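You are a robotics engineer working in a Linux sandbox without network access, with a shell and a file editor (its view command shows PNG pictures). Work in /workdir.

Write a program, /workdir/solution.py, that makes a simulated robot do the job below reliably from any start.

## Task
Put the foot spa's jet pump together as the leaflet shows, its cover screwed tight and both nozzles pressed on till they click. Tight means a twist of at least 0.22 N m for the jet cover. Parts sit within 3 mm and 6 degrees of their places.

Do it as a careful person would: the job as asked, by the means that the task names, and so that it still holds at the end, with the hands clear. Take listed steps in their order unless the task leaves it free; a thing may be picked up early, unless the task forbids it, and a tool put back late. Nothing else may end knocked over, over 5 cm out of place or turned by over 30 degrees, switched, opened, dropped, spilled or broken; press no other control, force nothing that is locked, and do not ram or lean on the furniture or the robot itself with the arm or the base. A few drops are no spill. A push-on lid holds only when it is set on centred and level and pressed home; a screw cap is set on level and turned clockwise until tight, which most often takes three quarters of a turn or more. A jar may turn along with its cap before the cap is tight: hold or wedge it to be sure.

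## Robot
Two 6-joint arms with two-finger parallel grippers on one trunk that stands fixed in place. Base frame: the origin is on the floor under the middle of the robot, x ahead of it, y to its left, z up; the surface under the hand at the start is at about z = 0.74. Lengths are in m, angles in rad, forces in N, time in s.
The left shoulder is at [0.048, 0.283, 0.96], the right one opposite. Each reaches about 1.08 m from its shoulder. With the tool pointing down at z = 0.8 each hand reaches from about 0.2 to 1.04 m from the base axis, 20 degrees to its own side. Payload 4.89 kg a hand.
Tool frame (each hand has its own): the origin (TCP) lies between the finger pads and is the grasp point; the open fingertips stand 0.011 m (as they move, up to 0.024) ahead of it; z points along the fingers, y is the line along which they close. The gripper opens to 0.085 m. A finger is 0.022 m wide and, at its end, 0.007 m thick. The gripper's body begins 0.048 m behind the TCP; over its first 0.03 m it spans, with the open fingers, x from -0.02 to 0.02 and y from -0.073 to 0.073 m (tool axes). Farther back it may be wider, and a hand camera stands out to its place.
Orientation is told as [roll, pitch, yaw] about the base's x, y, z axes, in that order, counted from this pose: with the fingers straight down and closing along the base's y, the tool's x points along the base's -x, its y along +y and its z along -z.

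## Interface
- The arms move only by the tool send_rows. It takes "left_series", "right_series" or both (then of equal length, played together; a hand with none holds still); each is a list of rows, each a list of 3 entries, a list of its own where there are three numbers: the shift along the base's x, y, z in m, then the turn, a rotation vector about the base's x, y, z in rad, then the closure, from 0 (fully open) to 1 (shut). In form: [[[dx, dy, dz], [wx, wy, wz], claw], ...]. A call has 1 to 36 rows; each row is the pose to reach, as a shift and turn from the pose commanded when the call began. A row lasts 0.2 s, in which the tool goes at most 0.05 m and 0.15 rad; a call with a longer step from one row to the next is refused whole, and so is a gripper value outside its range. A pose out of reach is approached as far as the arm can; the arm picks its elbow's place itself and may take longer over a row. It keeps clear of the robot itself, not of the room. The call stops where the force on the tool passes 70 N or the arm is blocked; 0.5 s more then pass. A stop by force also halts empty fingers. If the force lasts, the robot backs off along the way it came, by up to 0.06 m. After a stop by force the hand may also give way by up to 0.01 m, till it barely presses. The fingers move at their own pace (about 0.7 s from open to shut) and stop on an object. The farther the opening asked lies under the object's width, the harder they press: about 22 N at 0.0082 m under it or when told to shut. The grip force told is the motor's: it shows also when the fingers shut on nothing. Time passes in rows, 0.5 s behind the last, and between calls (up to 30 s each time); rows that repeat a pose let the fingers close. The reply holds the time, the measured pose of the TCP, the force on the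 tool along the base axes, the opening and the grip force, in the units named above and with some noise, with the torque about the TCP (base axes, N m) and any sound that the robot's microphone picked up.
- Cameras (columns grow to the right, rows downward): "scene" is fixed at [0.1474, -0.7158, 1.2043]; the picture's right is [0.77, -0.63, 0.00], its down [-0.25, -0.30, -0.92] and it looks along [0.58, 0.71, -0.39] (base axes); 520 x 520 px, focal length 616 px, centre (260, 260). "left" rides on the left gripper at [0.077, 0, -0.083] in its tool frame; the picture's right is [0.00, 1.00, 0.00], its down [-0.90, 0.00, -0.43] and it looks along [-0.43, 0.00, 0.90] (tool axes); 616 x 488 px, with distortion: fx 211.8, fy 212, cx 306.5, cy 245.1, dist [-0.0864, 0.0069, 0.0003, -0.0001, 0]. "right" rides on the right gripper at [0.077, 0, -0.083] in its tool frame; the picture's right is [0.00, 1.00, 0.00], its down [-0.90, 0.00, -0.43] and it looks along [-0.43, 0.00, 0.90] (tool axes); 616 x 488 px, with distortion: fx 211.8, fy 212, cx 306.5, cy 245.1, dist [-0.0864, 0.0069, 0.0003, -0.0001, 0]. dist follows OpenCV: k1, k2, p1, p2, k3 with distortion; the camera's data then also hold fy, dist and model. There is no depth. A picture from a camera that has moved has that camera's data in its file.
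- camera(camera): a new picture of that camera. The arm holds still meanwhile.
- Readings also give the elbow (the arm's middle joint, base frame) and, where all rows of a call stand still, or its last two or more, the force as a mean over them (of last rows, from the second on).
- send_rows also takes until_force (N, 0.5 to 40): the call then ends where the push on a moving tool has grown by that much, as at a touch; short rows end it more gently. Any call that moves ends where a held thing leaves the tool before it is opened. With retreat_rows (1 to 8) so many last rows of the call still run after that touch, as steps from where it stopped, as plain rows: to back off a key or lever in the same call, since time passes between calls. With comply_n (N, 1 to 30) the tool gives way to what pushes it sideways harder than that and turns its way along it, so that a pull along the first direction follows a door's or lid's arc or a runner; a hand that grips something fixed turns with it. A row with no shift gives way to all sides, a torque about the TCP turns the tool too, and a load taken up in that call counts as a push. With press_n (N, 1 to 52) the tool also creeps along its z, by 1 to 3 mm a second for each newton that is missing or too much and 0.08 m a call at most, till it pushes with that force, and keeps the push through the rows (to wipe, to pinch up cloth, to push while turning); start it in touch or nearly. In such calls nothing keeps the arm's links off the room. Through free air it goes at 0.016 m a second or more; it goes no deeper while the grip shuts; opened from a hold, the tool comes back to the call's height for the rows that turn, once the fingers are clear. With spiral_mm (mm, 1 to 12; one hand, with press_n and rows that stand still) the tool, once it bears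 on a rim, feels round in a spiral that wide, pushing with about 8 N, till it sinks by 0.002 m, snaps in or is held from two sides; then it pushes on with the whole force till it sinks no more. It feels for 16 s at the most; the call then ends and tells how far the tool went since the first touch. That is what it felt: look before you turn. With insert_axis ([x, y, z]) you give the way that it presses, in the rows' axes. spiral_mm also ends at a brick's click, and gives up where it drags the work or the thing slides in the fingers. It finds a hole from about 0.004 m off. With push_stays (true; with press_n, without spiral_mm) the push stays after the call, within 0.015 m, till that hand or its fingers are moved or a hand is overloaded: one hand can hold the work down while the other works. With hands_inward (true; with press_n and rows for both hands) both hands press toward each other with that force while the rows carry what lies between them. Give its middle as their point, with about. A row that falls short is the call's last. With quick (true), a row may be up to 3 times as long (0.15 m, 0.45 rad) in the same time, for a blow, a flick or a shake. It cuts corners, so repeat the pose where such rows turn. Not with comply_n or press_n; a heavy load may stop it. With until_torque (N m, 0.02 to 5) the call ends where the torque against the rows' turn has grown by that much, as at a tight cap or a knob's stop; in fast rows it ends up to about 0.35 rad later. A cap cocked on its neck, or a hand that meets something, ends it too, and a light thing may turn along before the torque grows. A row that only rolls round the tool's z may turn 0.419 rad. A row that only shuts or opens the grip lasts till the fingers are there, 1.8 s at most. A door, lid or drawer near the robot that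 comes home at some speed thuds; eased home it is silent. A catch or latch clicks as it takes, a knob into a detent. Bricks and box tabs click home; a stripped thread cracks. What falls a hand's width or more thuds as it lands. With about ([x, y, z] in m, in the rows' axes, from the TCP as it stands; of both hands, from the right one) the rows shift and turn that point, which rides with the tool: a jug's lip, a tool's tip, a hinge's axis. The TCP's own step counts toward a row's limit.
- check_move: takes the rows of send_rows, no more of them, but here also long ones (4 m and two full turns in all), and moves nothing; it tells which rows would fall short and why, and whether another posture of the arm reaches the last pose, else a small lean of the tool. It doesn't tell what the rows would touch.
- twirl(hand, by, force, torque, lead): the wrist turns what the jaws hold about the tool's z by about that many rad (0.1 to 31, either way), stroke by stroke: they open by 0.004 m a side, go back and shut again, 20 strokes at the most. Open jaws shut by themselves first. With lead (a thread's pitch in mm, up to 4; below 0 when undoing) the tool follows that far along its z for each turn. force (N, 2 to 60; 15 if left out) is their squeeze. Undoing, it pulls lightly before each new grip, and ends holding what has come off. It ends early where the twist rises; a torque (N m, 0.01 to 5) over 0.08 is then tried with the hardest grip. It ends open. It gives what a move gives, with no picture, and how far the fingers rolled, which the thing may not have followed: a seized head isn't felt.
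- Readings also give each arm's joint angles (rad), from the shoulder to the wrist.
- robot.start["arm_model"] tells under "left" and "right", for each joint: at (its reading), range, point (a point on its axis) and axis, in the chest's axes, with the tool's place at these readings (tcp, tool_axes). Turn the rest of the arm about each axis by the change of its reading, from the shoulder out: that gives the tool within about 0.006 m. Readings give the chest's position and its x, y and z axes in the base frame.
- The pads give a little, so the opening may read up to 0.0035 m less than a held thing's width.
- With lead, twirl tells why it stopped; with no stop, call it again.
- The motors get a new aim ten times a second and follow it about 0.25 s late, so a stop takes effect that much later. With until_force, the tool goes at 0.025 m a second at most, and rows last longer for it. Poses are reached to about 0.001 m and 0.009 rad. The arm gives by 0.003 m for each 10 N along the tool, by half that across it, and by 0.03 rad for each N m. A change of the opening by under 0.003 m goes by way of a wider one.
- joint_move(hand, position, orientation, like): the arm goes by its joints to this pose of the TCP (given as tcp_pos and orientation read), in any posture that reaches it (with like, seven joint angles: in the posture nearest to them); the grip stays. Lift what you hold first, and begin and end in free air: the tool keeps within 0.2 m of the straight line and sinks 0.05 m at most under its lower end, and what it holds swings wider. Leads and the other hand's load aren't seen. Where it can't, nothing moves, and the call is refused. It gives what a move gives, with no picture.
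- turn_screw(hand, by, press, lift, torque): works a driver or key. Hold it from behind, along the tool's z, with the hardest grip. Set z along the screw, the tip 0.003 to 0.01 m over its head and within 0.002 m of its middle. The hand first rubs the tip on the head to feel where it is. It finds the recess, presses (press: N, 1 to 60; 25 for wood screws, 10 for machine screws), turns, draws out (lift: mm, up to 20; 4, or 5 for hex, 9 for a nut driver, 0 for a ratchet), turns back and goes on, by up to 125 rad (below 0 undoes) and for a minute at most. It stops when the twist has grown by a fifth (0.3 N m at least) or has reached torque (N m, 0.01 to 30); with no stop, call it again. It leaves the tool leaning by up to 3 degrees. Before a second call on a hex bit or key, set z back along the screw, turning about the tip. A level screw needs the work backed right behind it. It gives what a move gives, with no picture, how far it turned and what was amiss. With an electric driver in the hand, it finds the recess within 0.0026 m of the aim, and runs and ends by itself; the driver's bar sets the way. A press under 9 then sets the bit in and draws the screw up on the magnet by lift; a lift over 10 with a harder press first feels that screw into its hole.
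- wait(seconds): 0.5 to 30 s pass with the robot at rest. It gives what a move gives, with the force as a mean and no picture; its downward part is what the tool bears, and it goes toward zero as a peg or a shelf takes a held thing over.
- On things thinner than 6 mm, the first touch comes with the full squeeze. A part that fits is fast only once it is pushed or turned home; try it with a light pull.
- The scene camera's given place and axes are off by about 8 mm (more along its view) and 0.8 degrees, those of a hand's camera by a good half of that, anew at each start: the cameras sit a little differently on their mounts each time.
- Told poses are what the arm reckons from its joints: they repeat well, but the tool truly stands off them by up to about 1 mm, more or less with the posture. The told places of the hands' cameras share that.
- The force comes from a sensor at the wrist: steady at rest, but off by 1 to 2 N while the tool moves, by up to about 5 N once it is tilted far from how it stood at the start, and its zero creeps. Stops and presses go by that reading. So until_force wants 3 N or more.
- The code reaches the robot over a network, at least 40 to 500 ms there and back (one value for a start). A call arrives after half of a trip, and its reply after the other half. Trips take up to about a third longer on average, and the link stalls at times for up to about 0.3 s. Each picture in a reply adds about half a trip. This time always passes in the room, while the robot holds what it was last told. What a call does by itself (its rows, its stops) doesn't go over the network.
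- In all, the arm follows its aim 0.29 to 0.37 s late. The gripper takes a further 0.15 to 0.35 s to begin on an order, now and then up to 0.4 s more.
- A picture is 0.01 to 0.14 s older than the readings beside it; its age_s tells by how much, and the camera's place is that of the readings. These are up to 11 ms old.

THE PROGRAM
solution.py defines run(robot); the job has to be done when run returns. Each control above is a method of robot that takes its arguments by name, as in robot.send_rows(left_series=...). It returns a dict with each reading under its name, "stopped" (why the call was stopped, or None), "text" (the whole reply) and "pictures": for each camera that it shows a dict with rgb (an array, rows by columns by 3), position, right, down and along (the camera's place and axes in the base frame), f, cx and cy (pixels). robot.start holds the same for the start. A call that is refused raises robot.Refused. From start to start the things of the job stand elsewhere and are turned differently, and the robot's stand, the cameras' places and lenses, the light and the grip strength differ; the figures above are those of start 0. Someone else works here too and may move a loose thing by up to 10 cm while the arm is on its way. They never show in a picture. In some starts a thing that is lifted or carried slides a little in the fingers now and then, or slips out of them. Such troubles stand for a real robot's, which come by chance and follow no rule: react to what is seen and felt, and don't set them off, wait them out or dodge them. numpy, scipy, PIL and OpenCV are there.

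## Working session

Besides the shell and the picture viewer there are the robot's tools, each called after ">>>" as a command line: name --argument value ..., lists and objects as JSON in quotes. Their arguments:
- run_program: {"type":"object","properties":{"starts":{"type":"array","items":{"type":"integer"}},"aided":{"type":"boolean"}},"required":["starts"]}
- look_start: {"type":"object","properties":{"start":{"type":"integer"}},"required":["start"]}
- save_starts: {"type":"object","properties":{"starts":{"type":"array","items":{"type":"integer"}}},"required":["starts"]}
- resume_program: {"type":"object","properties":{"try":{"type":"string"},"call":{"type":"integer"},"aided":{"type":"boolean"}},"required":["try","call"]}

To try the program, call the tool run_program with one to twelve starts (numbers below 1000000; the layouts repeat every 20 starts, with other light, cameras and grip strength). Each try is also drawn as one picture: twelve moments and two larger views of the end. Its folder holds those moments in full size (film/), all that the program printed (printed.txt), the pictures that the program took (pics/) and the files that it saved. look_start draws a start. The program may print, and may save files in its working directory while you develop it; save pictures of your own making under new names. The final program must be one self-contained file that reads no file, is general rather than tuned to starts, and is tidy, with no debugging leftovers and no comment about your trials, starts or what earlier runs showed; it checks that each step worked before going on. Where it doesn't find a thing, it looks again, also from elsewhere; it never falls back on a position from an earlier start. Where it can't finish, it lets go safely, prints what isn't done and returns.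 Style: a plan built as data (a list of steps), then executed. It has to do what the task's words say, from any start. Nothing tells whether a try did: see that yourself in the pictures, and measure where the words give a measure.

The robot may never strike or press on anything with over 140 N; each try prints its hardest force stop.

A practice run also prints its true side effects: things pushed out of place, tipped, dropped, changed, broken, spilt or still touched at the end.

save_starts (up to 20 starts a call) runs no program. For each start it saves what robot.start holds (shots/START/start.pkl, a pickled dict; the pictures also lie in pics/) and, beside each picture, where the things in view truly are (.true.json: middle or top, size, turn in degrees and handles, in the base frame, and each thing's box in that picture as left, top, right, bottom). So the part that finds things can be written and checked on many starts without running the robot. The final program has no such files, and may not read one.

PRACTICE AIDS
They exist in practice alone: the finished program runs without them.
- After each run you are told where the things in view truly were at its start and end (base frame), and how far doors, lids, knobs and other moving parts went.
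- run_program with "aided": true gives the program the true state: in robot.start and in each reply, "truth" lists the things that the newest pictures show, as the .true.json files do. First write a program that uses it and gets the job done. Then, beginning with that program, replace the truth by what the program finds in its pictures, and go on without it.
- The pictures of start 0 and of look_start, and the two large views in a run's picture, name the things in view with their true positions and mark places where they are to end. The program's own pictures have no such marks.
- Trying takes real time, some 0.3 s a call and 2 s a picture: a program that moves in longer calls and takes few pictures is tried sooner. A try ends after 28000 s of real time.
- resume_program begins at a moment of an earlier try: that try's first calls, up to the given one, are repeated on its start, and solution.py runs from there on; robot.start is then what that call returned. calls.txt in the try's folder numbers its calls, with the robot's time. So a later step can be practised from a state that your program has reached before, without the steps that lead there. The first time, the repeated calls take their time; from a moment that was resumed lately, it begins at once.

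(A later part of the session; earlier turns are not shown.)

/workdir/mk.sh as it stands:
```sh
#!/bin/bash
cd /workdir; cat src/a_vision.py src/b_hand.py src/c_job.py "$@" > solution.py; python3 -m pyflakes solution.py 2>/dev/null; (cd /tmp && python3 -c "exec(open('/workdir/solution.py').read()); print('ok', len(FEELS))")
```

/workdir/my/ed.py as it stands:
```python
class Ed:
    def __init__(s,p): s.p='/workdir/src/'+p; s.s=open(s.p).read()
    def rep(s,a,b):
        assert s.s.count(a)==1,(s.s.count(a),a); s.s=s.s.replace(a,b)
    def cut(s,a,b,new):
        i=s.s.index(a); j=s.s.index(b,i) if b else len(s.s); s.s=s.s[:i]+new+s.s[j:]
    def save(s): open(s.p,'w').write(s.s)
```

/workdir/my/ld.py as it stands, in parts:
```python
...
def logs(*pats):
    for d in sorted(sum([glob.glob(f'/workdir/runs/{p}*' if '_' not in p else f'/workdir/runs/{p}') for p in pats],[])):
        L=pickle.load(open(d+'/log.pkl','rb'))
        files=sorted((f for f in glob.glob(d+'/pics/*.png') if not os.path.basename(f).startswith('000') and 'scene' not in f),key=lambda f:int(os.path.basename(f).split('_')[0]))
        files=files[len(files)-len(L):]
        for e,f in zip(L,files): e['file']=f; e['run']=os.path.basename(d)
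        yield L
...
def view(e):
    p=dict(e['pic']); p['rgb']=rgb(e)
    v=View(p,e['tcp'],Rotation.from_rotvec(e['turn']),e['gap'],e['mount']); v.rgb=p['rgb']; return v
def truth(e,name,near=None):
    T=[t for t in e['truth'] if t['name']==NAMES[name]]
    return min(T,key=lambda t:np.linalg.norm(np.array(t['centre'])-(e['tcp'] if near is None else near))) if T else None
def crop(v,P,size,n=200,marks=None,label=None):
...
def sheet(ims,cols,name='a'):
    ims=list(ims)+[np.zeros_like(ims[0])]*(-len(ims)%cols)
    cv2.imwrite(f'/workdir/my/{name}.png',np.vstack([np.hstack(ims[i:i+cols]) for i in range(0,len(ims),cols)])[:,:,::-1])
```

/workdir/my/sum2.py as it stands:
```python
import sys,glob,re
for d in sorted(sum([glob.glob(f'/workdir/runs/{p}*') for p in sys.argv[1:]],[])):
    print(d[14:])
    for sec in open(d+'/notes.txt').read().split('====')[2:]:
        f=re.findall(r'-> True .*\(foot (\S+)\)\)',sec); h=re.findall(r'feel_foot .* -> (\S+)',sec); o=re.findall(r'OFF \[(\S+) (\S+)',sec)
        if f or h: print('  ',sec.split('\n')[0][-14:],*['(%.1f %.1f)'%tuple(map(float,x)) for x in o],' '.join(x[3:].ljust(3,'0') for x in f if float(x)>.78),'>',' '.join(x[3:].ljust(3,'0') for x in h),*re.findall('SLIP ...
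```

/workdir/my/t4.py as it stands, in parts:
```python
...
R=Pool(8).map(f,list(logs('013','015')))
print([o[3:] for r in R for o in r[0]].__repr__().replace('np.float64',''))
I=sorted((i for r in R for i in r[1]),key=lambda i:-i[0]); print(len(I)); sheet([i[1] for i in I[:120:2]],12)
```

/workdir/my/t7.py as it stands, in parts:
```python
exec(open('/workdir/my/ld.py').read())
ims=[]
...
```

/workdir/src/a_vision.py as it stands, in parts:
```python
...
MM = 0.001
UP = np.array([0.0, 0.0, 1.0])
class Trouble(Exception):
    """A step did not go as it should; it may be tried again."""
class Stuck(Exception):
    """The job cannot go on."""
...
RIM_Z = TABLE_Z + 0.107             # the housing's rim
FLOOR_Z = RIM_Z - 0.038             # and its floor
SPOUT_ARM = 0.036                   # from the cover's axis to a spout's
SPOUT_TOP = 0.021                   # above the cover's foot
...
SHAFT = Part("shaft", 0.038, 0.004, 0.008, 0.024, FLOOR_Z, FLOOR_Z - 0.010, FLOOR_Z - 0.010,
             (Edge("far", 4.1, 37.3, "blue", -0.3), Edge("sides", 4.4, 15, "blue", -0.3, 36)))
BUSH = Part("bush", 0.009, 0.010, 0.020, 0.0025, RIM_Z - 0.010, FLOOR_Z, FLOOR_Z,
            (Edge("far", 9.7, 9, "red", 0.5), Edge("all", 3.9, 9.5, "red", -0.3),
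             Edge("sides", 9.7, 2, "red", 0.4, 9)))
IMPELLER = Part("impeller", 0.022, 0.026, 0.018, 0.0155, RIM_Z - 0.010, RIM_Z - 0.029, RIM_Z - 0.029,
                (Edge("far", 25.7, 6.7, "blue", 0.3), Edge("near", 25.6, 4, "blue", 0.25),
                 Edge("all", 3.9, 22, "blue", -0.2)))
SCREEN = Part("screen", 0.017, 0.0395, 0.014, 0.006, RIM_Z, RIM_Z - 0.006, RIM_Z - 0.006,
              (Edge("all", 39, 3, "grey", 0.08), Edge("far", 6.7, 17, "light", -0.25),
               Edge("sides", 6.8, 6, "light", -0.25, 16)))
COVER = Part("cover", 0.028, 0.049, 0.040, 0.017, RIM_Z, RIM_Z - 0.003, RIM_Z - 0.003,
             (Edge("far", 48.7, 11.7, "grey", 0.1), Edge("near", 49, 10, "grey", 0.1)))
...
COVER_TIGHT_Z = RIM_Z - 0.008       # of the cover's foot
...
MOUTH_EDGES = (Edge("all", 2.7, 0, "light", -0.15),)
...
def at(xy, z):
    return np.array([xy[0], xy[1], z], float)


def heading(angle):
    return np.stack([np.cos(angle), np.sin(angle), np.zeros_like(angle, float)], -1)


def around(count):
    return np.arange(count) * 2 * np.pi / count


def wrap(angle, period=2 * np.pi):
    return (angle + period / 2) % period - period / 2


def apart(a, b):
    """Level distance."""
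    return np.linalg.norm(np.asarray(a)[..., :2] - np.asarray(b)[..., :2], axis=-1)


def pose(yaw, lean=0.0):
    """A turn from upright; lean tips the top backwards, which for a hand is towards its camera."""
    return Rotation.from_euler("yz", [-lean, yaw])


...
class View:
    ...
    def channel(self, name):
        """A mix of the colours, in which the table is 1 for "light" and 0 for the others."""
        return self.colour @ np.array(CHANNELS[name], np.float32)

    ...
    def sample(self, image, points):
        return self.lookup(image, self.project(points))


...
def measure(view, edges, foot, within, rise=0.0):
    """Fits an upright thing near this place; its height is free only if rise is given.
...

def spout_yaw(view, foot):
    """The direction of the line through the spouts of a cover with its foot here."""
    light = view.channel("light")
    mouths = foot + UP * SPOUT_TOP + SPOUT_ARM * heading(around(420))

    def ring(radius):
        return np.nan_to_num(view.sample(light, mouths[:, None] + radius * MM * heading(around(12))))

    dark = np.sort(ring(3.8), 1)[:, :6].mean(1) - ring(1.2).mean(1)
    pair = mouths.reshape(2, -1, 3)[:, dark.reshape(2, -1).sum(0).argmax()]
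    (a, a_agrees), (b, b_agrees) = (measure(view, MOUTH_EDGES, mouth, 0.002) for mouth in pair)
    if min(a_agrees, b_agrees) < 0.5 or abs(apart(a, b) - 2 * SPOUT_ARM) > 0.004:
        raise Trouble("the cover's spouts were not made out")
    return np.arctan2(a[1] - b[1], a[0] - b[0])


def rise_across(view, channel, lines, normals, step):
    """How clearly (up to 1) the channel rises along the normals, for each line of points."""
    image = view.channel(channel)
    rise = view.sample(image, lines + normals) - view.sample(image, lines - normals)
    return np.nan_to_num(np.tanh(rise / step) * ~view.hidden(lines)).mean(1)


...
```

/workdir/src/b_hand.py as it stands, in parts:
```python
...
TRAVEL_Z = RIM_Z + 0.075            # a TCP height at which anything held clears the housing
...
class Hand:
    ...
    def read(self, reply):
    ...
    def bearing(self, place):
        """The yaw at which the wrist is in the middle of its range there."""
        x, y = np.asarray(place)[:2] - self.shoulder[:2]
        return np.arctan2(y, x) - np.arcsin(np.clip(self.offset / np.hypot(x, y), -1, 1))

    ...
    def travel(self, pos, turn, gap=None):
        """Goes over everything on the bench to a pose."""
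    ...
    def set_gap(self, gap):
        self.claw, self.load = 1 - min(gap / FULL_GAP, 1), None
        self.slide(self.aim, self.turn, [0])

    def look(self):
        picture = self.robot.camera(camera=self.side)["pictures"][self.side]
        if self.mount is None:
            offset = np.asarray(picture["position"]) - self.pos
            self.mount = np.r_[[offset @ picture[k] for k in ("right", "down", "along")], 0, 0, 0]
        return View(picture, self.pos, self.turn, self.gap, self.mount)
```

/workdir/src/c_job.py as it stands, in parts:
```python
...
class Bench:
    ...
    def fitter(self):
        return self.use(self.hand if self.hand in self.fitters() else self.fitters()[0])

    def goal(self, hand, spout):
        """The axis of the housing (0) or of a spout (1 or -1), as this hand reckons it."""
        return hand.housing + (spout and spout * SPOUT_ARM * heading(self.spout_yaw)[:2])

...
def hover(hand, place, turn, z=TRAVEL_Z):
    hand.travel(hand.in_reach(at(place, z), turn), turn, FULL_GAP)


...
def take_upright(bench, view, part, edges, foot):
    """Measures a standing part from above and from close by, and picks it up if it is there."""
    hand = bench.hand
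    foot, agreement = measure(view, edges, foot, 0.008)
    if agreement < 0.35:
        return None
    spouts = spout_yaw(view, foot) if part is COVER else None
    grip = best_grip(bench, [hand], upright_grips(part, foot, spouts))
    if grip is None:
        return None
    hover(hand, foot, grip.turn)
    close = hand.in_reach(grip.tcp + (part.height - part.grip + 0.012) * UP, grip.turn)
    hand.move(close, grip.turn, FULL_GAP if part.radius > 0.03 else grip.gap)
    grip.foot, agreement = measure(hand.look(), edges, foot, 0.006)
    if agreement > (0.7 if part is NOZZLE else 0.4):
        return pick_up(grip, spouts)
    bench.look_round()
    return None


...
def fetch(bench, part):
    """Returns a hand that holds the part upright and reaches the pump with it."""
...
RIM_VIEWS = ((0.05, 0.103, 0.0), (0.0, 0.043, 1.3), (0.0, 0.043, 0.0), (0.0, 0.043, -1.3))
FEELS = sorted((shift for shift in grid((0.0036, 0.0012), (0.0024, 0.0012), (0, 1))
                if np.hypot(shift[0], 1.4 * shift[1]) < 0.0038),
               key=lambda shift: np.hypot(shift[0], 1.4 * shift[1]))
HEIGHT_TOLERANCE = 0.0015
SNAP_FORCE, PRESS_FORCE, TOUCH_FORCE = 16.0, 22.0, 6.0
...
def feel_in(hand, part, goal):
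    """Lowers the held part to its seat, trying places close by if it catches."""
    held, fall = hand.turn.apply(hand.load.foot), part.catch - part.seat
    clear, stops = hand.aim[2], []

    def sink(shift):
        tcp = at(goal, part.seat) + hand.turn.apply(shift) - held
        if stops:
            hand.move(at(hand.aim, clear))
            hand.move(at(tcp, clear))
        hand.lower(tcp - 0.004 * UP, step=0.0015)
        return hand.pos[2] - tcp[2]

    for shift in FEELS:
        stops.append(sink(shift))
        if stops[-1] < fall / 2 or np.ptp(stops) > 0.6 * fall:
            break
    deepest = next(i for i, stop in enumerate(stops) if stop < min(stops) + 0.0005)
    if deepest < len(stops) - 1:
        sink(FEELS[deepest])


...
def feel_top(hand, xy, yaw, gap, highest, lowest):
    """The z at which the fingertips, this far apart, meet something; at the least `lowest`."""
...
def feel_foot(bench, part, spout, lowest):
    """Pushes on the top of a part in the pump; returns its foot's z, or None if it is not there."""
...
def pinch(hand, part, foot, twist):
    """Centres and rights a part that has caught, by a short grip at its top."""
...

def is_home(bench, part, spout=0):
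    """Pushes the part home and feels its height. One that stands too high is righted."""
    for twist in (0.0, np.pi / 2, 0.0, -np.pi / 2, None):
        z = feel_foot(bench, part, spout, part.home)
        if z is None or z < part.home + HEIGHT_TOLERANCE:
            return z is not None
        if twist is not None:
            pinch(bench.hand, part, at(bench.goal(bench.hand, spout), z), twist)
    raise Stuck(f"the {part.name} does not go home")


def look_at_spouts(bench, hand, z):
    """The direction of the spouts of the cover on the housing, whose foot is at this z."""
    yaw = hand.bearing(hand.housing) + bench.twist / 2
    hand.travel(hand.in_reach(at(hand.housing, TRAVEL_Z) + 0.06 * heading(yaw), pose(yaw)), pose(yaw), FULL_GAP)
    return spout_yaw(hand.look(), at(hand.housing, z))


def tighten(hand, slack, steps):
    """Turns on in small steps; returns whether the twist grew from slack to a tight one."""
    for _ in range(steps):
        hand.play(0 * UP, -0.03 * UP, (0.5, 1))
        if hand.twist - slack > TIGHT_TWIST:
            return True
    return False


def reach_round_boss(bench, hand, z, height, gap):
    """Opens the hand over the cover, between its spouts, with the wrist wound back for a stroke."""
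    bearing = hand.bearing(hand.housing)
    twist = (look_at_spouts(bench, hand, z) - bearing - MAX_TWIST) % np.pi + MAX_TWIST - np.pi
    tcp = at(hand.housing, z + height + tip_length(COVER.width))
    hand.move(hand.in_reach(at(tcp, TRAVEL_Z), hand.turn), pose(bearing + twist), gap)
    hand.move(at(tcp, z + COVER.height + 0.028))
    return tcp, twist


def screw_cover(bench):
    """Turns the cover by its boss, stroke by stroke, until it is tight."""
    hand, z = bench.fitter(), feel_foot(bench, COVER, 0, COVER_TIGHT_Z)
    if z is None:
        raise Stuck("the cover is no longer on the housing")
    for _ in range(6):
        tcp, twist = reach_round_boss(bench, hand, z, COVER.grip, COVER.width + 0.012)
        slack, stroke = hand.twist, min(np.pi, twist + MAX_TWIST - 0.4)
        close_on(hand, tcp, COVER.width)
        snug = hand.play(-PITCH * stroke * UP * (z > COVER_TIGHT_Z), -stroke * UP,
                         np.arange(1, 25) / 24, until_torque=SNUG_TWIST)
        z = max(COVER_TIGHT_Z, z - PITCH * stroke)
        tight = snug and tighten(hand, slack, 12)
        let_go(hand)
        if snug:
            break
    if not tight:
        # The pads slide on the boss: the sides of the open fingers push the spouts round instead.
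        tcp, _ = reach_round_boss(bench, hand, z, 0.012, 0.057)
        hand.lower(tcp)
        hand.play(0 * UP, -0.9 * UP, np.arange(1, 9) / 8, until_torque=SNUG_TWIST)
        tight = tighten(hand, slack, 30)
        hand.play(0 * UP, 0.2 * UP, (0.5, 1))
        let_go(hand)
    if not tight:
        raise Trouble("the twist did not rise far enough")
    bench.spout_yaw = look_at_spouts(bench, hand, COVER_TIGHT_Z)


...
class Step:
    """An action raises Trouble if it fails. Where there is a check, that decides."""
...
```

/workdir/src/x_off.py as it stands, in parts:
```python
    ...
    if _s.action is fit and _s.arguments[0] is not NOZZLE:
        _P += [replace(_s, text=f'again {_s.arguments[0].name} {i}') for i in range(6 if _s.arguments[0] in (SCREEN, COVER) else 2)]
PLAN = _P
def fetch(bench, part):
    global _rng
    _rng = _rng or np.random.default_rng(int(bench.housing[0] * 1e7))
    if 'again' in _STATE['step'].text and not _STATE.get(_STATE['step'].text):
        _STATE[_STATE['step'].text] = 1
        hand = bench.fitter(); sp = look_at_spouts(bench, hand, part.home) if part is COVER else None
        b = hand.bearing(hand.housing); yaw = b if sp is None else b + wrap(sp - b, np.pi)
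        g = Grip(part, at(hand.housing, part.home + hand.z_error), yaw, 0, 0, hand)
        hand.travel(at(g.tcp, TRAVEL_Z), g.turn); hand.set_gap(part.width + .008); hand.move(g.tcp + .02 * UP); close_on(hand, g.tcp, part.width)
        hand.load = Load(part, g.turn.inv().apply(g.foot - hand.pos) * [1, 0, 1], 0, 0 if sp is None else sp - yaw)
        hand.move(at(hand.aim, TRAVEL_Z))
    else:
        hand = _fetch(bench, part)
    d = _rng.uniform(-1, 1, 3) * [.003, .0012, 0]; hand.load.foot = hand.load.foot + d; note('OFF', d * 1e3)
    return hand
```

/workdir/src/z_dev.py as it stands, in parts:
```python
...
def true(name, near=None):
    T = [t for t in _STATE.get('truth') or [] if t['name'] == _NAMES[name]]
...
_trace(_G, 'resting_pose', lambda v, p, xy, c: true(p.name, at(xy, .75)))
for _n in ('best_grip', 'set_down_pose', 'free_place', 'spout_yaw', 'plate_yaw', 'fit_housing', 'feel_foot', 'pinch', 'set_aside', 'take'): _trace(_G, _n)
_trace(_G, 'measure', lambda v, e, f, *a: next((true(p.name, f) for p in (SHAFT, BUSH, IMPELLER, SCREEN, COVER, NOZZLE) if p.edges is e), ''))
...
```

```bash
cd /workdir && python3 - <<'E'
exec(open('/workdir/my/ed.py').read())
e=Ed('a_vision.py')
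e.cut('def spout_yaw(','def rise_across','''def find_spouts(view, foot):
    """The middle between the spouts of a cover with its foot near here, and their line's direction."""
    light, arms = view.channel("light"), SPOUT_ARM + np.arange(-6, 6.1, 0.75) * MM
    places = (foot + UP * SPOUT_TOP + arms[:, None, None] * heading(around(300))).reshape(-1, 3)

    def ring(radius):
        return np.nan_to_num(view.sample(light, places[:, None] + radius * MM * heading(around(12))))

    dark = np.sort(ring(3.8), 1)[:, :6].mean(1) - ring(1.2).mean(1)
    best = np.argsort(-dark)[:400]
    fitting = abs(apart(places[best, None], places[best]) - 2 * SPOUT_ARM) < 0.002
    pairs = np.where(fitting, np.minimum.outer(dark[best], dark[best]) + np.add.outer(dark[best], dark[best]), -9)
    mouths = places[best[list(np.unravel_index(pairs.argmax(), pairs.shape))]]
    (a, a_agrees), (b, b_agrees) = (measure(view, MOUTH_EDGES, mouth, 0.002) for mouth in mouths)
    if min(a_agrees, b_agrees) < 0.5 or abs(apart(a, b) - 2 * SPOUT_ARM) > 0.004:
        raise Trouble("the cover's spouts were not made out")
    return (a + b) / 2, np.arctan2(a[1] - b[1], a[0] - b[0])


''')
e.rep('RIM_Z, RIM_Z - 0.003, RIM_Z - 0.003,','RIM_Z, RIM_Z - 0.0033, RIM_Z - 0.0033,')
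e.save()
e=Ed('c_job.py')
e.rep('spouts = spout_yaw(view, foot) if','spouts = find_spouts(view, foot)[1] if')
e.cut('FEELS = sorted(','HEIGHT_TOLERANCE','''FEELS = [np.sqrt(k) * heading(2.4 * k) * (0.7, 0.52, 0) * MM for k in range(40)]     # a spiral, in tool axes
''')
e.rep('HEIGHT_TOLERANCE = 0.0015','TOLERANCE = 0.0015')
e.s=e.s.replace('HEIGHT_TOLERANCE','TOLERANCE')
e.rep('''    """Lowers the held part to its seat, trying places close by if it catches."""''','''    """Lowers the held part to its seat, trying places close by if it catches.

    The cover is only set on: it would swing in the fingers, and centres itself when let go.
    """''')
e.rep('''        if stops[-1] < fall / 2 or np.ptp(stops) > 0.6 * fall:
            break
''','''        if part is COVER or stops[-1] < fall / 2 or np.ptp(stops) > 0.6 * fall:
            break
    else:
        raise Trouble(f"the {part.name} did not find its way in")
''')
e.cut('def is_home(','def tighten(','''def look_at_cover(bench, z):
    """The middle and the spouts' direction of the cover on the housing, whose foot is at this z."""
    hand = bench.hand
    yaw = hand.bearing(hand.housing) + bench.twist / 2
    hover(hand, at(hand.housing, 0) + 0.06 * heading(yaw), pose(yaw))
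    return find_spouts(hand.look(), at(hand.housing, z))


def cover_is_centred(bench, z):
    with suppress(Trouble):
        return apart(look_at_cover(bench, z)[0], bench.hand.housing) < TOLERANCE
    bench.setbacks += 1
    return False


def is_home(bench, part, spout=0):
    """Feels the part's height in the pump. One that has caught is righted."""
    for twist in (1.57, 0.0, -1.57, 0.0, 0.78, -0.78, 2.35, 0.78, None):
        z = feel_foot(bench, part, spout, part.home)
        if z is None or (z < part.home + TOLERANCE and (part is not COVER or cover_is_centred(bench, z))):
            return z is not None
        if twist is not None:
            pinch(bench.hand, part, at(bench.goal(bench.hand, spout), z), twist)
    raise Stuck(f"the {part.name} does not go home")


''')
e.rep('(look_at_spouts(bench, hand, z) - bearing','(look_at_cover(bench, z)[1] - bearing')
e.rep('look_at_spouts(bench, hand, COVER_TIGHT_Z)','look_at_cover(bench, COVER_TIGHT_Z)[1]')
e.save()
e=Ed('z_dev.py'); e.rep("'spout_yaw'","'find_spouts'"); e.save()
e=Ed('x_off.py'); e.rep("look_at_spouts(bench, hand, part.home)","look_at_cover(bench, part.home)[1]"); e.rep("range(6 if _s.arguments[0] in (SCREEN, COVER) else 2)","range({SCREEN: 3, COVER: 8, SHAFT: 3}.get(_s.arguments[0], 0))"); e.rep("[.003, .0012, 0]","[.005 if part is COVER else .003, .0012, 0]"); e.save()
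E
./mk.sh src/z_dev.py src/x_off.py
cat > my/t9.py <<'E'
exec(open('/workdir/my/ld.py').read())
from multiprocessing import Pool
def f(L):
    out=[]
    for e in L:
        t=truth(e,'cover')
        if t and (e['tag'][0]=='look_at_spouts' or e['tag']==('take','cover') and apart(t['centre'],e['tcp'])<.03 and e['tcp'][2]>.9):
            c=np.array(t['centre'])-[0,0,.014]; ref=e['housing'] if c[2]>.8 else c
            try: m,y=find_spouts(view(e),at(ref,c[2])); out.append((e['run'],e['n'],apart(m,ref)*1e3,np.degrees(wrap(y-np.radians(t['yaw']),np.pi)),c[2]>.8))
            except Trouble: out.append((e['run'],e['n'],99,99,c[2]>.8))
    return out
R=sum(Pool(8).map(f,list(logs('014','018','019'))),[]); A=np.array([r[2:] for r in R],float); print(len(A),np.percentile(abs(A[A[:,2]>0]),[50,90,95],axis=0)); print([(r[0],r[1],round(r[2],1),round(r[3],1),r[4]) for r in R if r[2]>1.1 or abs(r[3])>1.5].__repr__().replace('np.float64',''))
E
OMP_NUM_THREADS=1 python3 my/t9.py
```

```text
ok 40
162 [[0.3064 0.2515 1.    ]
 [0.6712 0.674  1.    ]
 [3.5759 0.7815 1.    ]]
[('018_start65', 117, (1.3), (0.6), np.False_), ('018_start69', 134, (1.5), (-0.1), np.False_), ('019_start48', 789, (3.7), (0.5), np.True_), ('019_start48', 801, (3.8), (0.3), np.True_), ('019_start48', 813, (3.5), (0.5), np.True_), ('019_start48', 831, (3.5), (-0.2), np.True_), ('019_start48', 843, (3.5), (0.2), np.True_), ('019_start48', 855, (3.9), (0.3), np.True_), ('019_start48', 867, (3.6), (0.1), np.True_), ('019_start48', 879, (3.6), (0.3), np.True_), ('019_start48', 891, (3.7), (-0.2), np.True_), ('019_start48', 903, (3.9), (0.1), np.True_), ('019_start48', 915, (3.8), (0.4), np.True_)]
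```

>>> run_program --starts '[4,69,48]' --aided true

```text
start 4: the program ran to its end; ended at 1199 s after 704 calls; force stops 0; side effects: none; picture: runs/020_start4/film.png
truly, at the start (base frame, m): ceramic shaft middle [0.792, 0.133, 0.765], turned -63.0 degrees; thrust bush middle [0.601, 0.081, 0.744], turned -151.0 degrees; impeller middle [0.618, 0.201, 0.751], turned -119.0 degrees; hair screen middle [0.728, -0.1, 0.748], turned -44.0 degrees; jet cover middle [0.749, -0.248, 0.754], turned -101.0 degrees; jet nozzle middle [0.543, -0.059, 0.749], turned 19.0 degrees; jet nozzle middle [0.52, -0.103, 0.749], turned 153.0 degrees; drying block middle [0.792, 0.133, 0.749], turned -63.0 degrees
truly, at the end (base frame, m): impeller middle [0.708, 0.06, 0.829], turned 167.0 degrees; jet cover middle [0.707, 0.06, 0.853], turned 95.0 degrees; jet nozzle middle [0.71, 0.024, 0.86], turned -154.0 degrees; jet nozzle middle [0.704, 0.095, 0.86], turned -60.0 degrees
Trouble at 'again cover 5': it slipped out of the fingers
The jet pump is assembled.

start 69: the program ran to its end; ended at 885 s after 440 calls; force stops 0; side effects: none; picture: runs/020_start69/film.png
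truly, at the start (base frame, m): ceramic shaft middle [0.734, 0.288, 0.765], turned -102.0 degrees; thrust bush middle [0.701, 0.201, 0.744], turned -124.0 degrees; impeller middle [0.925, 0.251, 0.751], turned -56.0 degrees; hair screen middle [0.617, 0.054, 0.748], turned -68.0 degrees; jet cover middle [0.882, -0.038, 0.754], turned 94.0 degrees; jet nozzle middle [0.715, -0.15, 0.749], turned 179.0 degrees; jet nozzle middle [0.73, -0.041, 0.749], turned -62.0 degrees; drying block middle [0.734, 0.288, 0.749], turned -102.0 degrees
truly, at the end (base frame, m): hair screen middle [0.755, 0.112, 0.853], turned -126.0 degrees; jet cover middle [0.882, -0.038, 0.754], turned 94.0 degrees; jet nozzle middle [0.715, -0.15, 0.749], turned 179.0 degrees; jet nozzle middle [0.73, -0.041, 0.749], turned -62.0 degrees
Trouble at 'slide the impeller onto the shaft': it slipped out of the fingers
Giving up: the screen does not go home
Not done: again screen 2; set the jet cover on; again cover 0; again cover 1; again cover 2; again cover 3; again cover 4; again cover 5; again cover 6; again cover 7; screw the jet cover tight; press the first nozzle on; press the second nozzle on; take the hands clear

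start 48: the program ran to its end; ended at 1319 s after 720 calls; force stops 0; side effects: none; picture: runs/020_start48/film.png
truly, at the start (base frame, m): ceramic shaft middle [0.798, 0.068, 0.765], turned -108.0 degrees; thrust bush middle [0.703, 0.107, 0.744], turned -7.0 degrees; impeller middle [0.706, 0.235, 0.751], turned -141.0 degrees; hair screen middle [0.816, -0.357, 0.748], turned 84.0 degrees; jet cover middle [0.82, -0.211, 0.754], turned 0.0 degrees; jet nozzle middle [0.593, 0.013, 0.749], turned -120.0 degrees; jet nozzle middle [0.587, -0.176, 0.749], turned -38.0 degrees
truly, at the end (base frame, m): jet cover middle [0.707, -0.04, 0.853], turned -88.0 degrees; jet nozzle middle [0.708, -0.076, 0.86], turned 107.0 degrees
The jet pump is assembled.
```

```bash
cd /workdir && python3 my/sum2.py 020; grep -h SLIP runs/020*/notes.txt
```

```text
020_start4
   in the housing (-1.4 -0.4) 092 090 090 091 991 > 988
    again shaft 0 (-2.2 -0.8) 082 083 084 080 080 083 082 071 083 081 085 084 983 > 987
    again shaft 1 (-0.4 1.1) 068 984 > 985
    again shaft 2 (1.0 -1.0) 007 > 985
   onto the shaft (-2.5 -1.1) 366 366 368 365 367 366 366 086 > 088
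   onto the shaft (-2.2 -0.6) 178 > 180
   n on its ledge (2.5 -0.2) 451 454 437 > 408
   again screen 0 (-1.5 -1.2) 464 460 459 459 449 460 464 443 459 461 454 465 406 > 409
   again screen 1 (-2.7 -0.9) 467 466 463 466 460 463 462 454 459 460 457 462 405 > 409
   again screen 2 (2.5 0.4) 446 445 445 436 > 409
   e jet cover on (2.7 -0.8) 441 > 435
    again cover 0 (-0.2 -0.7) 456 > 434
    again cover 1 (-0.4 -0.6) 459 > 435
    again cover 2 (-0.8 0.4) 468 > 435
    again cover 3 (-2.1 0.6) 450 > 434
    again cover 4 (-0.2 0.4) 440 > 435
    again cover 5 (-0.8 -0.7)  > 436 SLIP
    again cover 6 (2.2 0.2) 459 > 436
    again cover 7 (-4.5 -0.1) 481 > 449 435
   et cover tight  > 435 389
   irst nozzle on (-0.2 -0.6) 568 507 > 513 snap
   cond nozzle on (1.4 -1.2) 571 512 > 514 snap
020_start48
   in the housing (2.2 0.1) 089 092 092 014 > 989
    again shaft 0 (-1.1 -0.7) 091 092 090 091 992 > 987
    again shaft 1 (1.4 -0.1) 076 092 991 > 988
    again shaft 2 (-2.0 -1.2) 085 083 084 084 071 084 084 986 > 988
   onto the shaft (2.4 0.8) 369 369 369 091 > 089
   onto the shaft (-1.5 1.0) 180 > 180
   n on its ledge (0.5 0.4) 413 > 409
   again screen 0 (1.6 -0.1) 413 > 408
   again screen 1 (1.7 0.6) 462 461 462 452 460 426 > 408
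   again screen 2 (2.7 -0.4) 465 464 458 464 465 451 469 461 465 464 446 474 460 431 > 409
   e jet cover on (3.8 0.0) 520 > 453 433
    again cover 0 (-3.8 0.7) 475 > 452 435
    again cover 1 (-4.2 -0.7) 473 > 436
    again cover 2 (-3.7 -0.7) 470 > 454 453 434
    again cover 3 (0.8 1.0) 445 > 435
    again cover 4 (-3.2 0.4) 471 > 453 434
    again cover 5 (2.5 -1.0) 471 > 437
    again cover 6 (5.0 -0.5) 473 > 451 437
    again cover 7 (-0.4 -0.5) 443 > 436
   et cover tight  > 435 388
   irst nozzle on (-1.7 -0.8) 590 574 515 > 514 snap
   cond nozzle on (1.2 -0.4) 577 516 > 514 snap
020_start69
   in the housing (1.5 -1.2) 102 104 101 103 103 004 > 992
    again shaft 0 (-1.2 0.9) 091 991 > 987
    again shaft 1 (-0.7 1.0) 090 989 > 987
    again shaft 2 (1.6 1.0) 092 092 093 992 > 987
   onto the shaft (-1.6 0.8) 366 367 367 368 089 > 088
   onto the shaft (1.9 0.6) (-2.7 -0.5) 369 367 184 > e00 181 SLIP
   n on its ledge (-0.1 -0.8) 437 > 410
   again screen 0 (1.3 0.3) 414 > 410
   again screen 1 (-2.9 -0.3) 445 442 440 439 > 446 408
   again screen 2 (2.9 0.1) 451 443 446 446 444 439 439 > 450 457 453 452 451 454 449 450 453
542 SLIP cover dt 2.4 way [-0.0001 0.0005 0.0386] to pump 0.0007 shift [-0.0006 0.001 0]
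182 SLIP impeller dt 6.3 way [-0.1648 -0.1378 0.142] to pump 0.0045 shift [-0.1699 -0.1418 0]
```

```bash
cd /workdir && cat > src/x_in.py <<'E'

def probe(bench):
    h = bench.fitter(); b = h.bearing(h.housing)
    for gap, dx in ((.03, 0), (.04, 0), (.045, 0), (.05, 0), (.054, 0), (.058, 0), (.062, 0), (.028, .016), (.028, .019), (.028, .022), (.002, .022), (.002, .025), (.002, .028)):
        z = feel_top(h, h.housing + dx * heading(b)[:2], b, gap, RIM_Z, FLOOR_Z - .004); print(gap, dx, round((RIM_Z - z) * 1e3, 1), end='; ')
    for dy in (.02, .024, .027, .03):
        z = feel_top(h, h.housing + dy * heading(b + 1.57)[:2], b, .002, RIM_Z, FLOOR_Z - .004); print('y', dy, round((RIM_Z - z) * 1e3, 1), end='; ')
def drop(bench, part):
    hand = fetch(bench, part); rng = np.random.default_rng(int(hand.pos[0] * 1e5)); d = rng.uniform(.004, .03) * heading(rng.uniform(0, 7))
    b = hand.bearing(hand.housing); hand.travel(at(hand.housing, TRAVEL_Z) + d, pose(b)); hand.set_gap(hand.gap + .02)
    for tw in (-2, 0, 2):
        hover(hand, at(hand.housing, 0), pose(b + tw)); hand.look()
    t = true(part.name, at(hand.housing, .82)); print(part.name, np.round(d[:2] * 1e3), t and (np.round((t[0] - at(hand.housing, FLOOR_Z)) * 1e3), t[1:]))
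def run(robot, _r=run):
    global PLAN
    k = int(robot.start['left_tcp_pos'][0] * 1e4) % 7; part = (SHAFT, SHAFT, BUSH, IMPELLER, IMPELLER, SCREEN, COVER)[k]
    i = next(i for i, s in enumerate(PLAN) if s.arguments[:1] == (part,))
    PLAN = PLAN[:3] + [Step('probe', probe)] * (abs(robot.start['left_tcp_pos'][0] - .566) < 1e-5) + PLAN[3:i] + [Step('drop', drop, None, (part,))]
    _r(robot)
E
./mk.sh src/z_dev.py src/x_in.py
```

```text
ok 40
```

>>> run_program --starts '[0,1,2,3,4,5,6,7,8,10]' --aided true

```text
start 0: the program ran to its end; ended at 441 s after 208 calls; force stops 0; side effects: none; picture: runs/021_start0/film.png
truly, at the start (base frame, m): ceramic shaft middle [0.705, 0.116, 0.765], turned -80.0 degrees; thrust bush middle [0.683, 0.189, 0.744], turned 89.0 degrees; impeller middle [0.812, 0.211, 0.751], turned 168.0 degrees; hair screen middle [0.897, 0.035, 0.748], turned -107.0 degrees; jet cover middle [0.674, -0.395, 0.754], turned -150.0 degrees; jet nozzle middle [0.813, -0.164, 0.749], turned -127.0 degrees; jet nozzle middle [0.756, -0.108, 0.749], turned -92.0 degrees; drying block middle [0.705, 0.116, 0.749], turned -80.0 degrees
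truly, at the end (base frame, m): ceramic shaft middle [0.757, 0.01, 0.818], turned -74.0 degrees; thrust bush middle [0.758, 0.01, 0.813], turned 144.0 degrees; impeller middle [0.737, -0.003, 0.839], turned 105.0 degrees; hair screen middle [0.897, 0.035, 0.748], turned -107.0 degrees; jet cover middle [0.674, -0.395, 0.754], turned -150.0 degrees; jet nozzle middle [0.813, -0.164, 0.749], turned -127.0 degrees; jet nozzle middle [0.756, -0.108, 0.749], turned -92.0 degrees; drying block middle [0.705, 0.116, 0.749], turned -80.0 degrees; leaflet middle [1.076, 0.006, 0.873], turned -91.0 degrees
0.03 0 37.7; 0.04 0 37.8; 0.045 0 15.3; 0.05 0 11.6; 0.054 0 9.2; 0.058 0 5.6; 0.062 0 5.4; 0.028 0.016 37.8; 0.028 0.019 6.8; 0.028 0.022 5.6; 0.002 0.022 37.8; 0.002 0.025 6.0; 0.002 0.028 5.8; y 0.02 37.9; y 0.024 11.7; y 0.027 5.9; y 0.03 5.5; impeller [-10.  -4.] (array([-20., -13.,  30.]), (105.0, 111))
The jet pump is assembled.

start 1: the program ran to its end; ended at 299 s after 162 calls; force stops 0; side effects: none; picture: runs/021_start1/film.png
truly, at the start (base frame, m): ceramic shaft middle [0.546, 0.113, 0.765], turned -98.0 degrees; thrust bush middle [0.607, 0.38, 0.744], turned 48.0 degrees; impeller middle [0.784, 0.25, 0.751], turned -108.0 degrees; hair screen middle [0.659, -0.134, 0.748], turned -138.0 degrees; jet cover middle [0.695, -0.304, 0.754], turned 173.0 degrees; jet nozzle middle [0.529, -0.254, 0.749], turned -89.0 degrees; jet nozzle middle [0.749, -0.095, 0.749], turned -107.0 degrees; drying block middle [0.546, 0.113, 0.749], turned -98.0 degrees
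truly, at the end (base frame, m): impeller middle [0.657, 0.06, 0.829], turned -131.0 degrees; hair screen middle [0.658, 0.06, 0.85], turned -121.0 degrees; jet cover middle [0.662, 0.279, 0.754], turned 138.0 degrees; jet nozzle middle [0.529, -0.254, 0.749], turned -89.0 degrees; jet nozzle middle [0.749, -0.095, 0.749], turned -107.0 degrees; drying block middle [0.546, 0.113, 0.749], turned -98.0 degrees; leaflet middle [0.969, 0.04, 0.873], turned -93.0 degrees
cover [ 5. 27.] (array([  4., 220., -55.]), (138.0, 180))
The jet pump is assembled.

start 2: the program ran to its end; ended at 104 s after 60 calls; force stops 0; side effects: none; picture: runs/021_start2/film.png
truly, at the start (base frame, m): ceramic shaft middle [0.775, 0.241, 0.765], turned -74.0 degrees; thrust bush middle [0.894, 0.065, 0.744], turned 30.0 degrees; impeller middle [0.607, 0.105, 0.751], turned 168.0 degrees; hair screen middle [0.64, -0.012, 0.748], turned 5.0 degrees; jet cover middle [0.856, -0.073, 0.754], turned 43.0 degrees; jet nozzle middle [0.733, -0.084, 0.749], turned 26.0 degrees; jet nozzle middle [0.792, -0.215, 0.749], turned 108.0 degrees; drying block middle [0.775, 0.241, 0.749], turned -74.0 degrees
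truly, at the end (base frame, m): ceramic shaft middle [0.75, 0.033, 0.828], turned -111.0 degrees; thrust bush middle [0.894, 0.065, 0.744], turned 30.0 degrees; impeller middle [0.607, 0.105, 0.751], turned 168.0 degrees; hair screen middle [0.64, -0.012, 0.748], turned 5.0 degrees; jet cover middle [0.856, -0.073, 0.754], turned 43.0 degrees; jet nozzle middle [0.733, -0.084, 0.749], turned 26.0 degrees; jet nozzle middle [0.792, -0.215, 0.749], turned 108.0 degrees; drying block middle [0.775, 0.241, 0.749], turned -74.0 degrees; leaflet middle [1.081, 0.06, 0.873], turned -90.0 degrees
shaft [ -6. -27.] (array([ -7., -27.,  19.]), (-111.0, 0))
The jet pump is assembled.

start 3: the program ran to its end; ended at 112 s after 60 calls; force stops 0; side effects: none; picture: runs/021_start3/film.png
truly, at the start (base frame, m): ceramic shaft middle [0.58, 0.239, 0.765], turned -124.0 degrees; thrust bush middle [0.602, 0.019, 0.744], turned 91.0 degrees; impeller middle [0.712, -0.014, 0.751], turned 170.0 degrees; hair screen middle [0.806, 0.277, 0.748], turned 132.0 degrees; jet cover middle [0.669, -0.122, 0.754], turned 73.0 degrees; jet nozzle middle [0.835, 0.105, 0.749], turned 56.0 degrees; jet nozzle middle [0.766, -0.122, 0.749], turned 73.0 degrees; drying block middle [0.58, 0.239, 0.749], turned -124.0 degrees
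truly, at the end (base frame, m): ceramic shaft middle [0.734, 0.119, 0.828], turned -139.0 degrees; thrust bush middle [0.602, 0.019, 0.744], turned 91.0 degrees; impeller middle [0.712, -0.014, 0.751], turned 170.0 degrees; hair screen middle [0.806, 0.277, 0.748], turned 132.0 degrees; jet cover middle [0.669, -0.122, 0.754], turned 73.0 degrees; jet nozzle middle [0.835, 0.105, 0.749], turned 56.0 degrees; jet nozzle middle [0.766, -0.122, 0.749], turned 73.0 degrees; drying block middle [0.58, 0.239, 0.749], turned -124.0 degrees; leaflet middle [1.03, 0.146, 0.873], turned -91.0 degrees; pleated filter middle [0.652, -0.895, 0.751], turned -90.0 degrees
shaft [27. 10.] (array([27.,  9., 19.]), (-139.0, 0))
The jet pump is assembled.

start 4: the program ran to its end; ended at 192 s after 105 calls; force stops 0; side effects: none; picture: runs/021_start4/film.png
truly, at the start (base frame, m): ceramic shaft middle [0.792, 0.133, 0.765], turned -63.0 degrees; thrust bush middle [0.601, 0.081, 0.744], turned -151.0 degrees; impeller middle [0.618, 0.201, 0.751], turned -119.0 degrees; hair screen middle [0.728, -0.1, 0.748], turned -44.0 degrees; jet cover middle [0.749, -0.248, 0.754], turned -101.0 degrees; jet nozzle middle [0.543, -0.059, 0.749], turned 19.0 degrees; jet nozzle middle [0.52, -0.103, 0.749], turned 153.0 degrees; drying block middle [0.792, 0.133, 0.749], turned -63.0 degrees
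truly, at the end (base frame, m): ceramic shaft middle [0.707, 0.06, 0.818], turned 29.0 degrees; thrust bush middle [0.707, 0.06, 0.814], turned 168.0 degrees; impeller middle [0.697, 0.04, 0.84], turned 107.0 degrees; hair screen middle [0.728, -0.1, 0.748], turned -44.0 degrees; jet cover middle [0.749, -0.248, 0.754], turned -101.0 degrees; jet nozzle middle [0.543, -0.059, 0.749], turned 19.0 degrees; jet nozzle middle [0.52, -0.103, 0.749], turned 153.0 degrees; drying block middle [0.792, 0.133, 0.749], turned -63.0 degrees; leaflet middle [0.996, 0.049, 0.873], turned -90.0 degrees
impeller [-1. -6.] (array([ -9., -20.,  31.]), (107.0, 110))
The jet pump is assembled.

start 5: the program ran to its end; ended at 116 s after 60 calls; force stops 0; side effects: none; picture: runs/021_start5/film.png
truly, at the start (base frame, m): ceramic shaft middle [0.666, 0.135, 0.765], turned -92.0 degrees; thrust bush middle [0.657, 0.203, 0.744], turned 137.0 degrees; impeller middle [0.823, 0.209, 0.751], turned -131.0 degrees; hair screen middle [0.81, -0.044, 0.748], turned -80.0 degrees; jet cover middle [0.761, -0.349, 0.754], turned 52.0 degrees; jet nozzle middle [0.815, -0.21, 0.749], turned 25.0 degrees; jet nozzle middle [0.57, -0.22, 0.749], turned 158.0 degrees; drying block middle [0.666, 0.135, 0.749], turned -92.0 degrees
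truly, at the end (base frame, m): ceramic shaft middle [0.71, -0.055, 0.813], turned -56.0 degrees; thrust bush middle [0.657, 0.203, 0.744], turned 137.0 degrees; impeller middle [0.823, 0.209, 0.751], turned -131.0 degrees; hair screen middle [0.81, -0.044, 0.748], turned -80.0 degrees; jet cover middle [0.761, -0.349, 0.754], turned 52.0 degrees; jet nozzle middle [0.815, -0.21, 0.749], turned 25.0 degrees; jet nozzle middle [0.57, -0.22, 0.749], turned 158.0 degrees; drying block middle [0.666, 0.135, 0.749], turned -92.0 degrees; leaflet middle [1.0, -0.095, 0.873], turned -81.0 degrees
shaft [  7. -16.] (array([  3., -15.,   4.]), (-56.0, 90))
The jet pump is assembled.

start 6: the program ran to its end; ended at 153 s after 81 calls; force stops 0; side effects: none; picture: runs/021_start6/film.png
truly, at the start (base frame, m): ceramic shaft middle [0.558, 0.139, 0.765], turned -86.0 degrees; thrust bush middle [0.65, 0.392, 0.744], turned 87.0 degrees; impeller middle [0.804, 0.295, 0.751], turned -127.0 degrees; hair screen middle [0.752, -0.119, 0.748], turned 132.0 degrees; jet cover middle [0.797, 0.023, 0.754], turned -53.0 degrees; jet nozzle middle [0.612, -0.018, 0.749], turned 73.0 degrees; jet nozzle middle [0.69, -0.303, 0.749], turned 97.0 degrees; drying block middle [0.558, 0.139, 0.749], turned -86.0 degrees
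truly, at the end (base frame, m): ceramic shaft middle [0.657, 0.11, 0.818], turned -90.0 degrees; thrust bush middle [0.678, 0.098, 0.813], turned -42.0 degrees; impeller middle [0.804, 0.295, 0.751], turned -127.0 degrees; hair screen middle [0.752, -0.119, 0.748], turned 132.0 degrees; jet cover middle [0.797, 0.023, 0.754], turned -53.0 degrees; jet nozzle middle [0.612, -0.018, 0.749], turned 73.0 degrees; jet nozzle middle [0.69, -0.303, 0.749], turned 97.0 degrees; drying block middle [0.558, 0.139, 0.749], turned -86.0 degrees; leaflet middle [0.981, 0.11, 0.873], turned -90.0 degrees; pleated filter middle [0.602, -0.895, 0.751], turned -90.0 degrees; fan duct middle [0.732, -0.885, 0.781], turned -90.0 degrees
bush [5. 1.] (array([ 21., -12.,   4.]), (-42.0, 180))
The jet pump is assembled.

start 7: the program ran to its end; ended at 134 s after 60 calls; force stops 0; side effects: none; picture: runs/021_start7/film.png
truly, at the start (base frame, m): ceramic shaft middle [0.737, 0.265, 0.765], turned -55.0 degrees; thrust bush middle [0.793, 0.082, 0.744], turned -6.0 degrees; impeller middle [0.498, 0.276, 0.751], turned 9.0 degrees; hair screen middle [0.549, 0.075, 0.748], turned 148.0 degrees; jet cover middle [0.706, -0.05, 0.754], turned -32.0 degrees; jet nozzle middle [0.815, -0.046, 0.749], turned -25.0 degrees; jet nozzle middle [0.582, -0.269, 0.749], turned 111.0 degrees; drying block middle [0.737, 0.265, 0.749], turned -55.0 degrees; leaflet middle [0.981, 0.16, 0.873], turned -90.0 degrees
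truly, at the end (base frame, m): ceramic shaft middle [0.675, 0.174, 0.828], turned -68.0 degrees; thrust bush middle [0.793, 0.082, 0.744], turned -6.0 degrees; impeller middle [0.498, 0.276, 0.751], turned 9.0 degrees; hair screen middle [0.549, 0.075, 0.748], turned 148.0 degrees; jet cover middle [0.706, -0.05, 0.754], turned -32.0 degrees; jet nozzle middle [0.815, -0.046, 0.749], turned -25.0 degrees; jet nozzle middle [0.582, -0.269, 0.749], turned 111.0 degrees; drying block middle [0.736, 0.265, 0.749], turned -55.0 degrees; leaflet middle [0.981, 0.16, 0.873], turned -90.0 degrees; pleated filter middle [0.602, -0.845, 0.751], turned -90.0 degrees; fan duct middle [0.732, -0.835, 0.781], turned -90.0 degrees
shaft [17. 14.] (array([18., 14., 19.]), (-68.0, 0))
The jet pump is assembled.

start 8: the program ran to its end; ended at 205 s after 102 calls; force stops 0; side effects: none; picture: runs/021_start8/film.png
truly, at the start (base frame, m): ceramic shaft middle [0.798, 0.068, 0.765], turned -108.0 degrees; thrust bush middle [0.703, 0.107, 0.744], turned -7.0 degrees; impeller middle [0.706, 0.235, 0.751], turned -141.0 degrees; hair screen middle [0.816, -0.357, 0.748], turned 84.0 degrees; jet cover middle [0.82, -0.211, 0.754], turned 0.0 degrees; jet nozzle middle [0.593, 0.013, 0.749], turned -120.0 degrees; jet nozzle middle [0.587, -0.176, 0.749], turned -38.0 degrees; drying block middle [0.798, 0.068, 0.749], turned -108.0 degrees
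truly, at the end (base frame, m): impeller middle [0.716, -0.056, 0.835], turned 144.0 degrees; hair screen middle [0.816, -0.357, 0.748], turned 84.0 degrees; jet cover middle [0.82, -0.211, 0.754], turned 0.0 degrees; jet nozzle middle [0.593, 0.013, 0.749], turned -120.0 degrees; jet nozzle middle [0.587, -0.176, 0.749], turned -38.0 degrees; drying block middle [0.798, 0.068, 0.749], turned -108.0 degrees; leaflet middle [1.019, -0.033, 0.873], turned -89.0 degrees
impeller [4. 4.] (array([  8., -15.,  26.]), (144.0, 46))
The jet pump is assembled.

start 10: the program ran to its end; ended at 125 s after 60 calls; force stops 0; side effects: none; picture: runs/021_start10/film.png
truly, at the start (base frame, m): ceramic shaft middle [0.695, 0.174, 0.765], turned -62.0 degrees; thrust bush middle [0.737, 0.314, 0.744], turned 98.0 degrees; impeller middle [0.787, 0.259, 0.751], turned -93.0 degrees; hair screen middle [0.846, 0.064, 0.748], turned 54.0 degrees; jet cover middle [0.594, -0.276, 0.754], turned -153.0 degrees; jet nozzle middle [0.837, -0.264, 0.749], turned 173.0 degrees; jet nozzle middle [0.849, -0.073, 0.749], turned -123.0 degrees; drying block middle [0.695, 0.174, 0.749], turned -62.0 degrees
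truly, at the end (base frame, m): ceramic shaft middle [0.684, 0.069, 0.828], turned -18.0 degrees; thrust bush middle [0.737, 0.314, 0.744], turned 98.0 degrees; impeller middle [0.787, 0.259, 0.751], turned -93.0 degrees; hair screen middle [0.846, 0.064, 0.748], turned 54.0 degrees; jet cover middle [0.594, -0.276, 0.754], turned -153.0 degrees; jet nozzle middle [0.837, -0.264, 0.749], turned 173.0 degrees; jet nozzle middle [0.849, -0.073, 0.749], turned -123.0 degrees; drying block middle [0.695, 0.174, 0.749], turned -62.0 degrees; leaflet middle [1.028, 0.038, 0.873], turned -88.0 degrees
shaft [-24.   9.] (array([-24.,  10.,  19.]), (-18.0, 0))
The jet pump is assembled.
```

```bash
cd /workdir && cat > my/t10.py <<'E'
exec(open('/workdir/my/ld.py').read())
ims=[]
for L in logs(*sys.argv[1:]):
    for e in L:
        if e['tag'][0]=='drop': ims.append(crop(view(e),at(e['housing'],RIM_Z-.01),.13,130,label=e['run'][-2:]))
sheet(ims,9)
E
python3 my/t10.py 021
```

```text
(no output)
```

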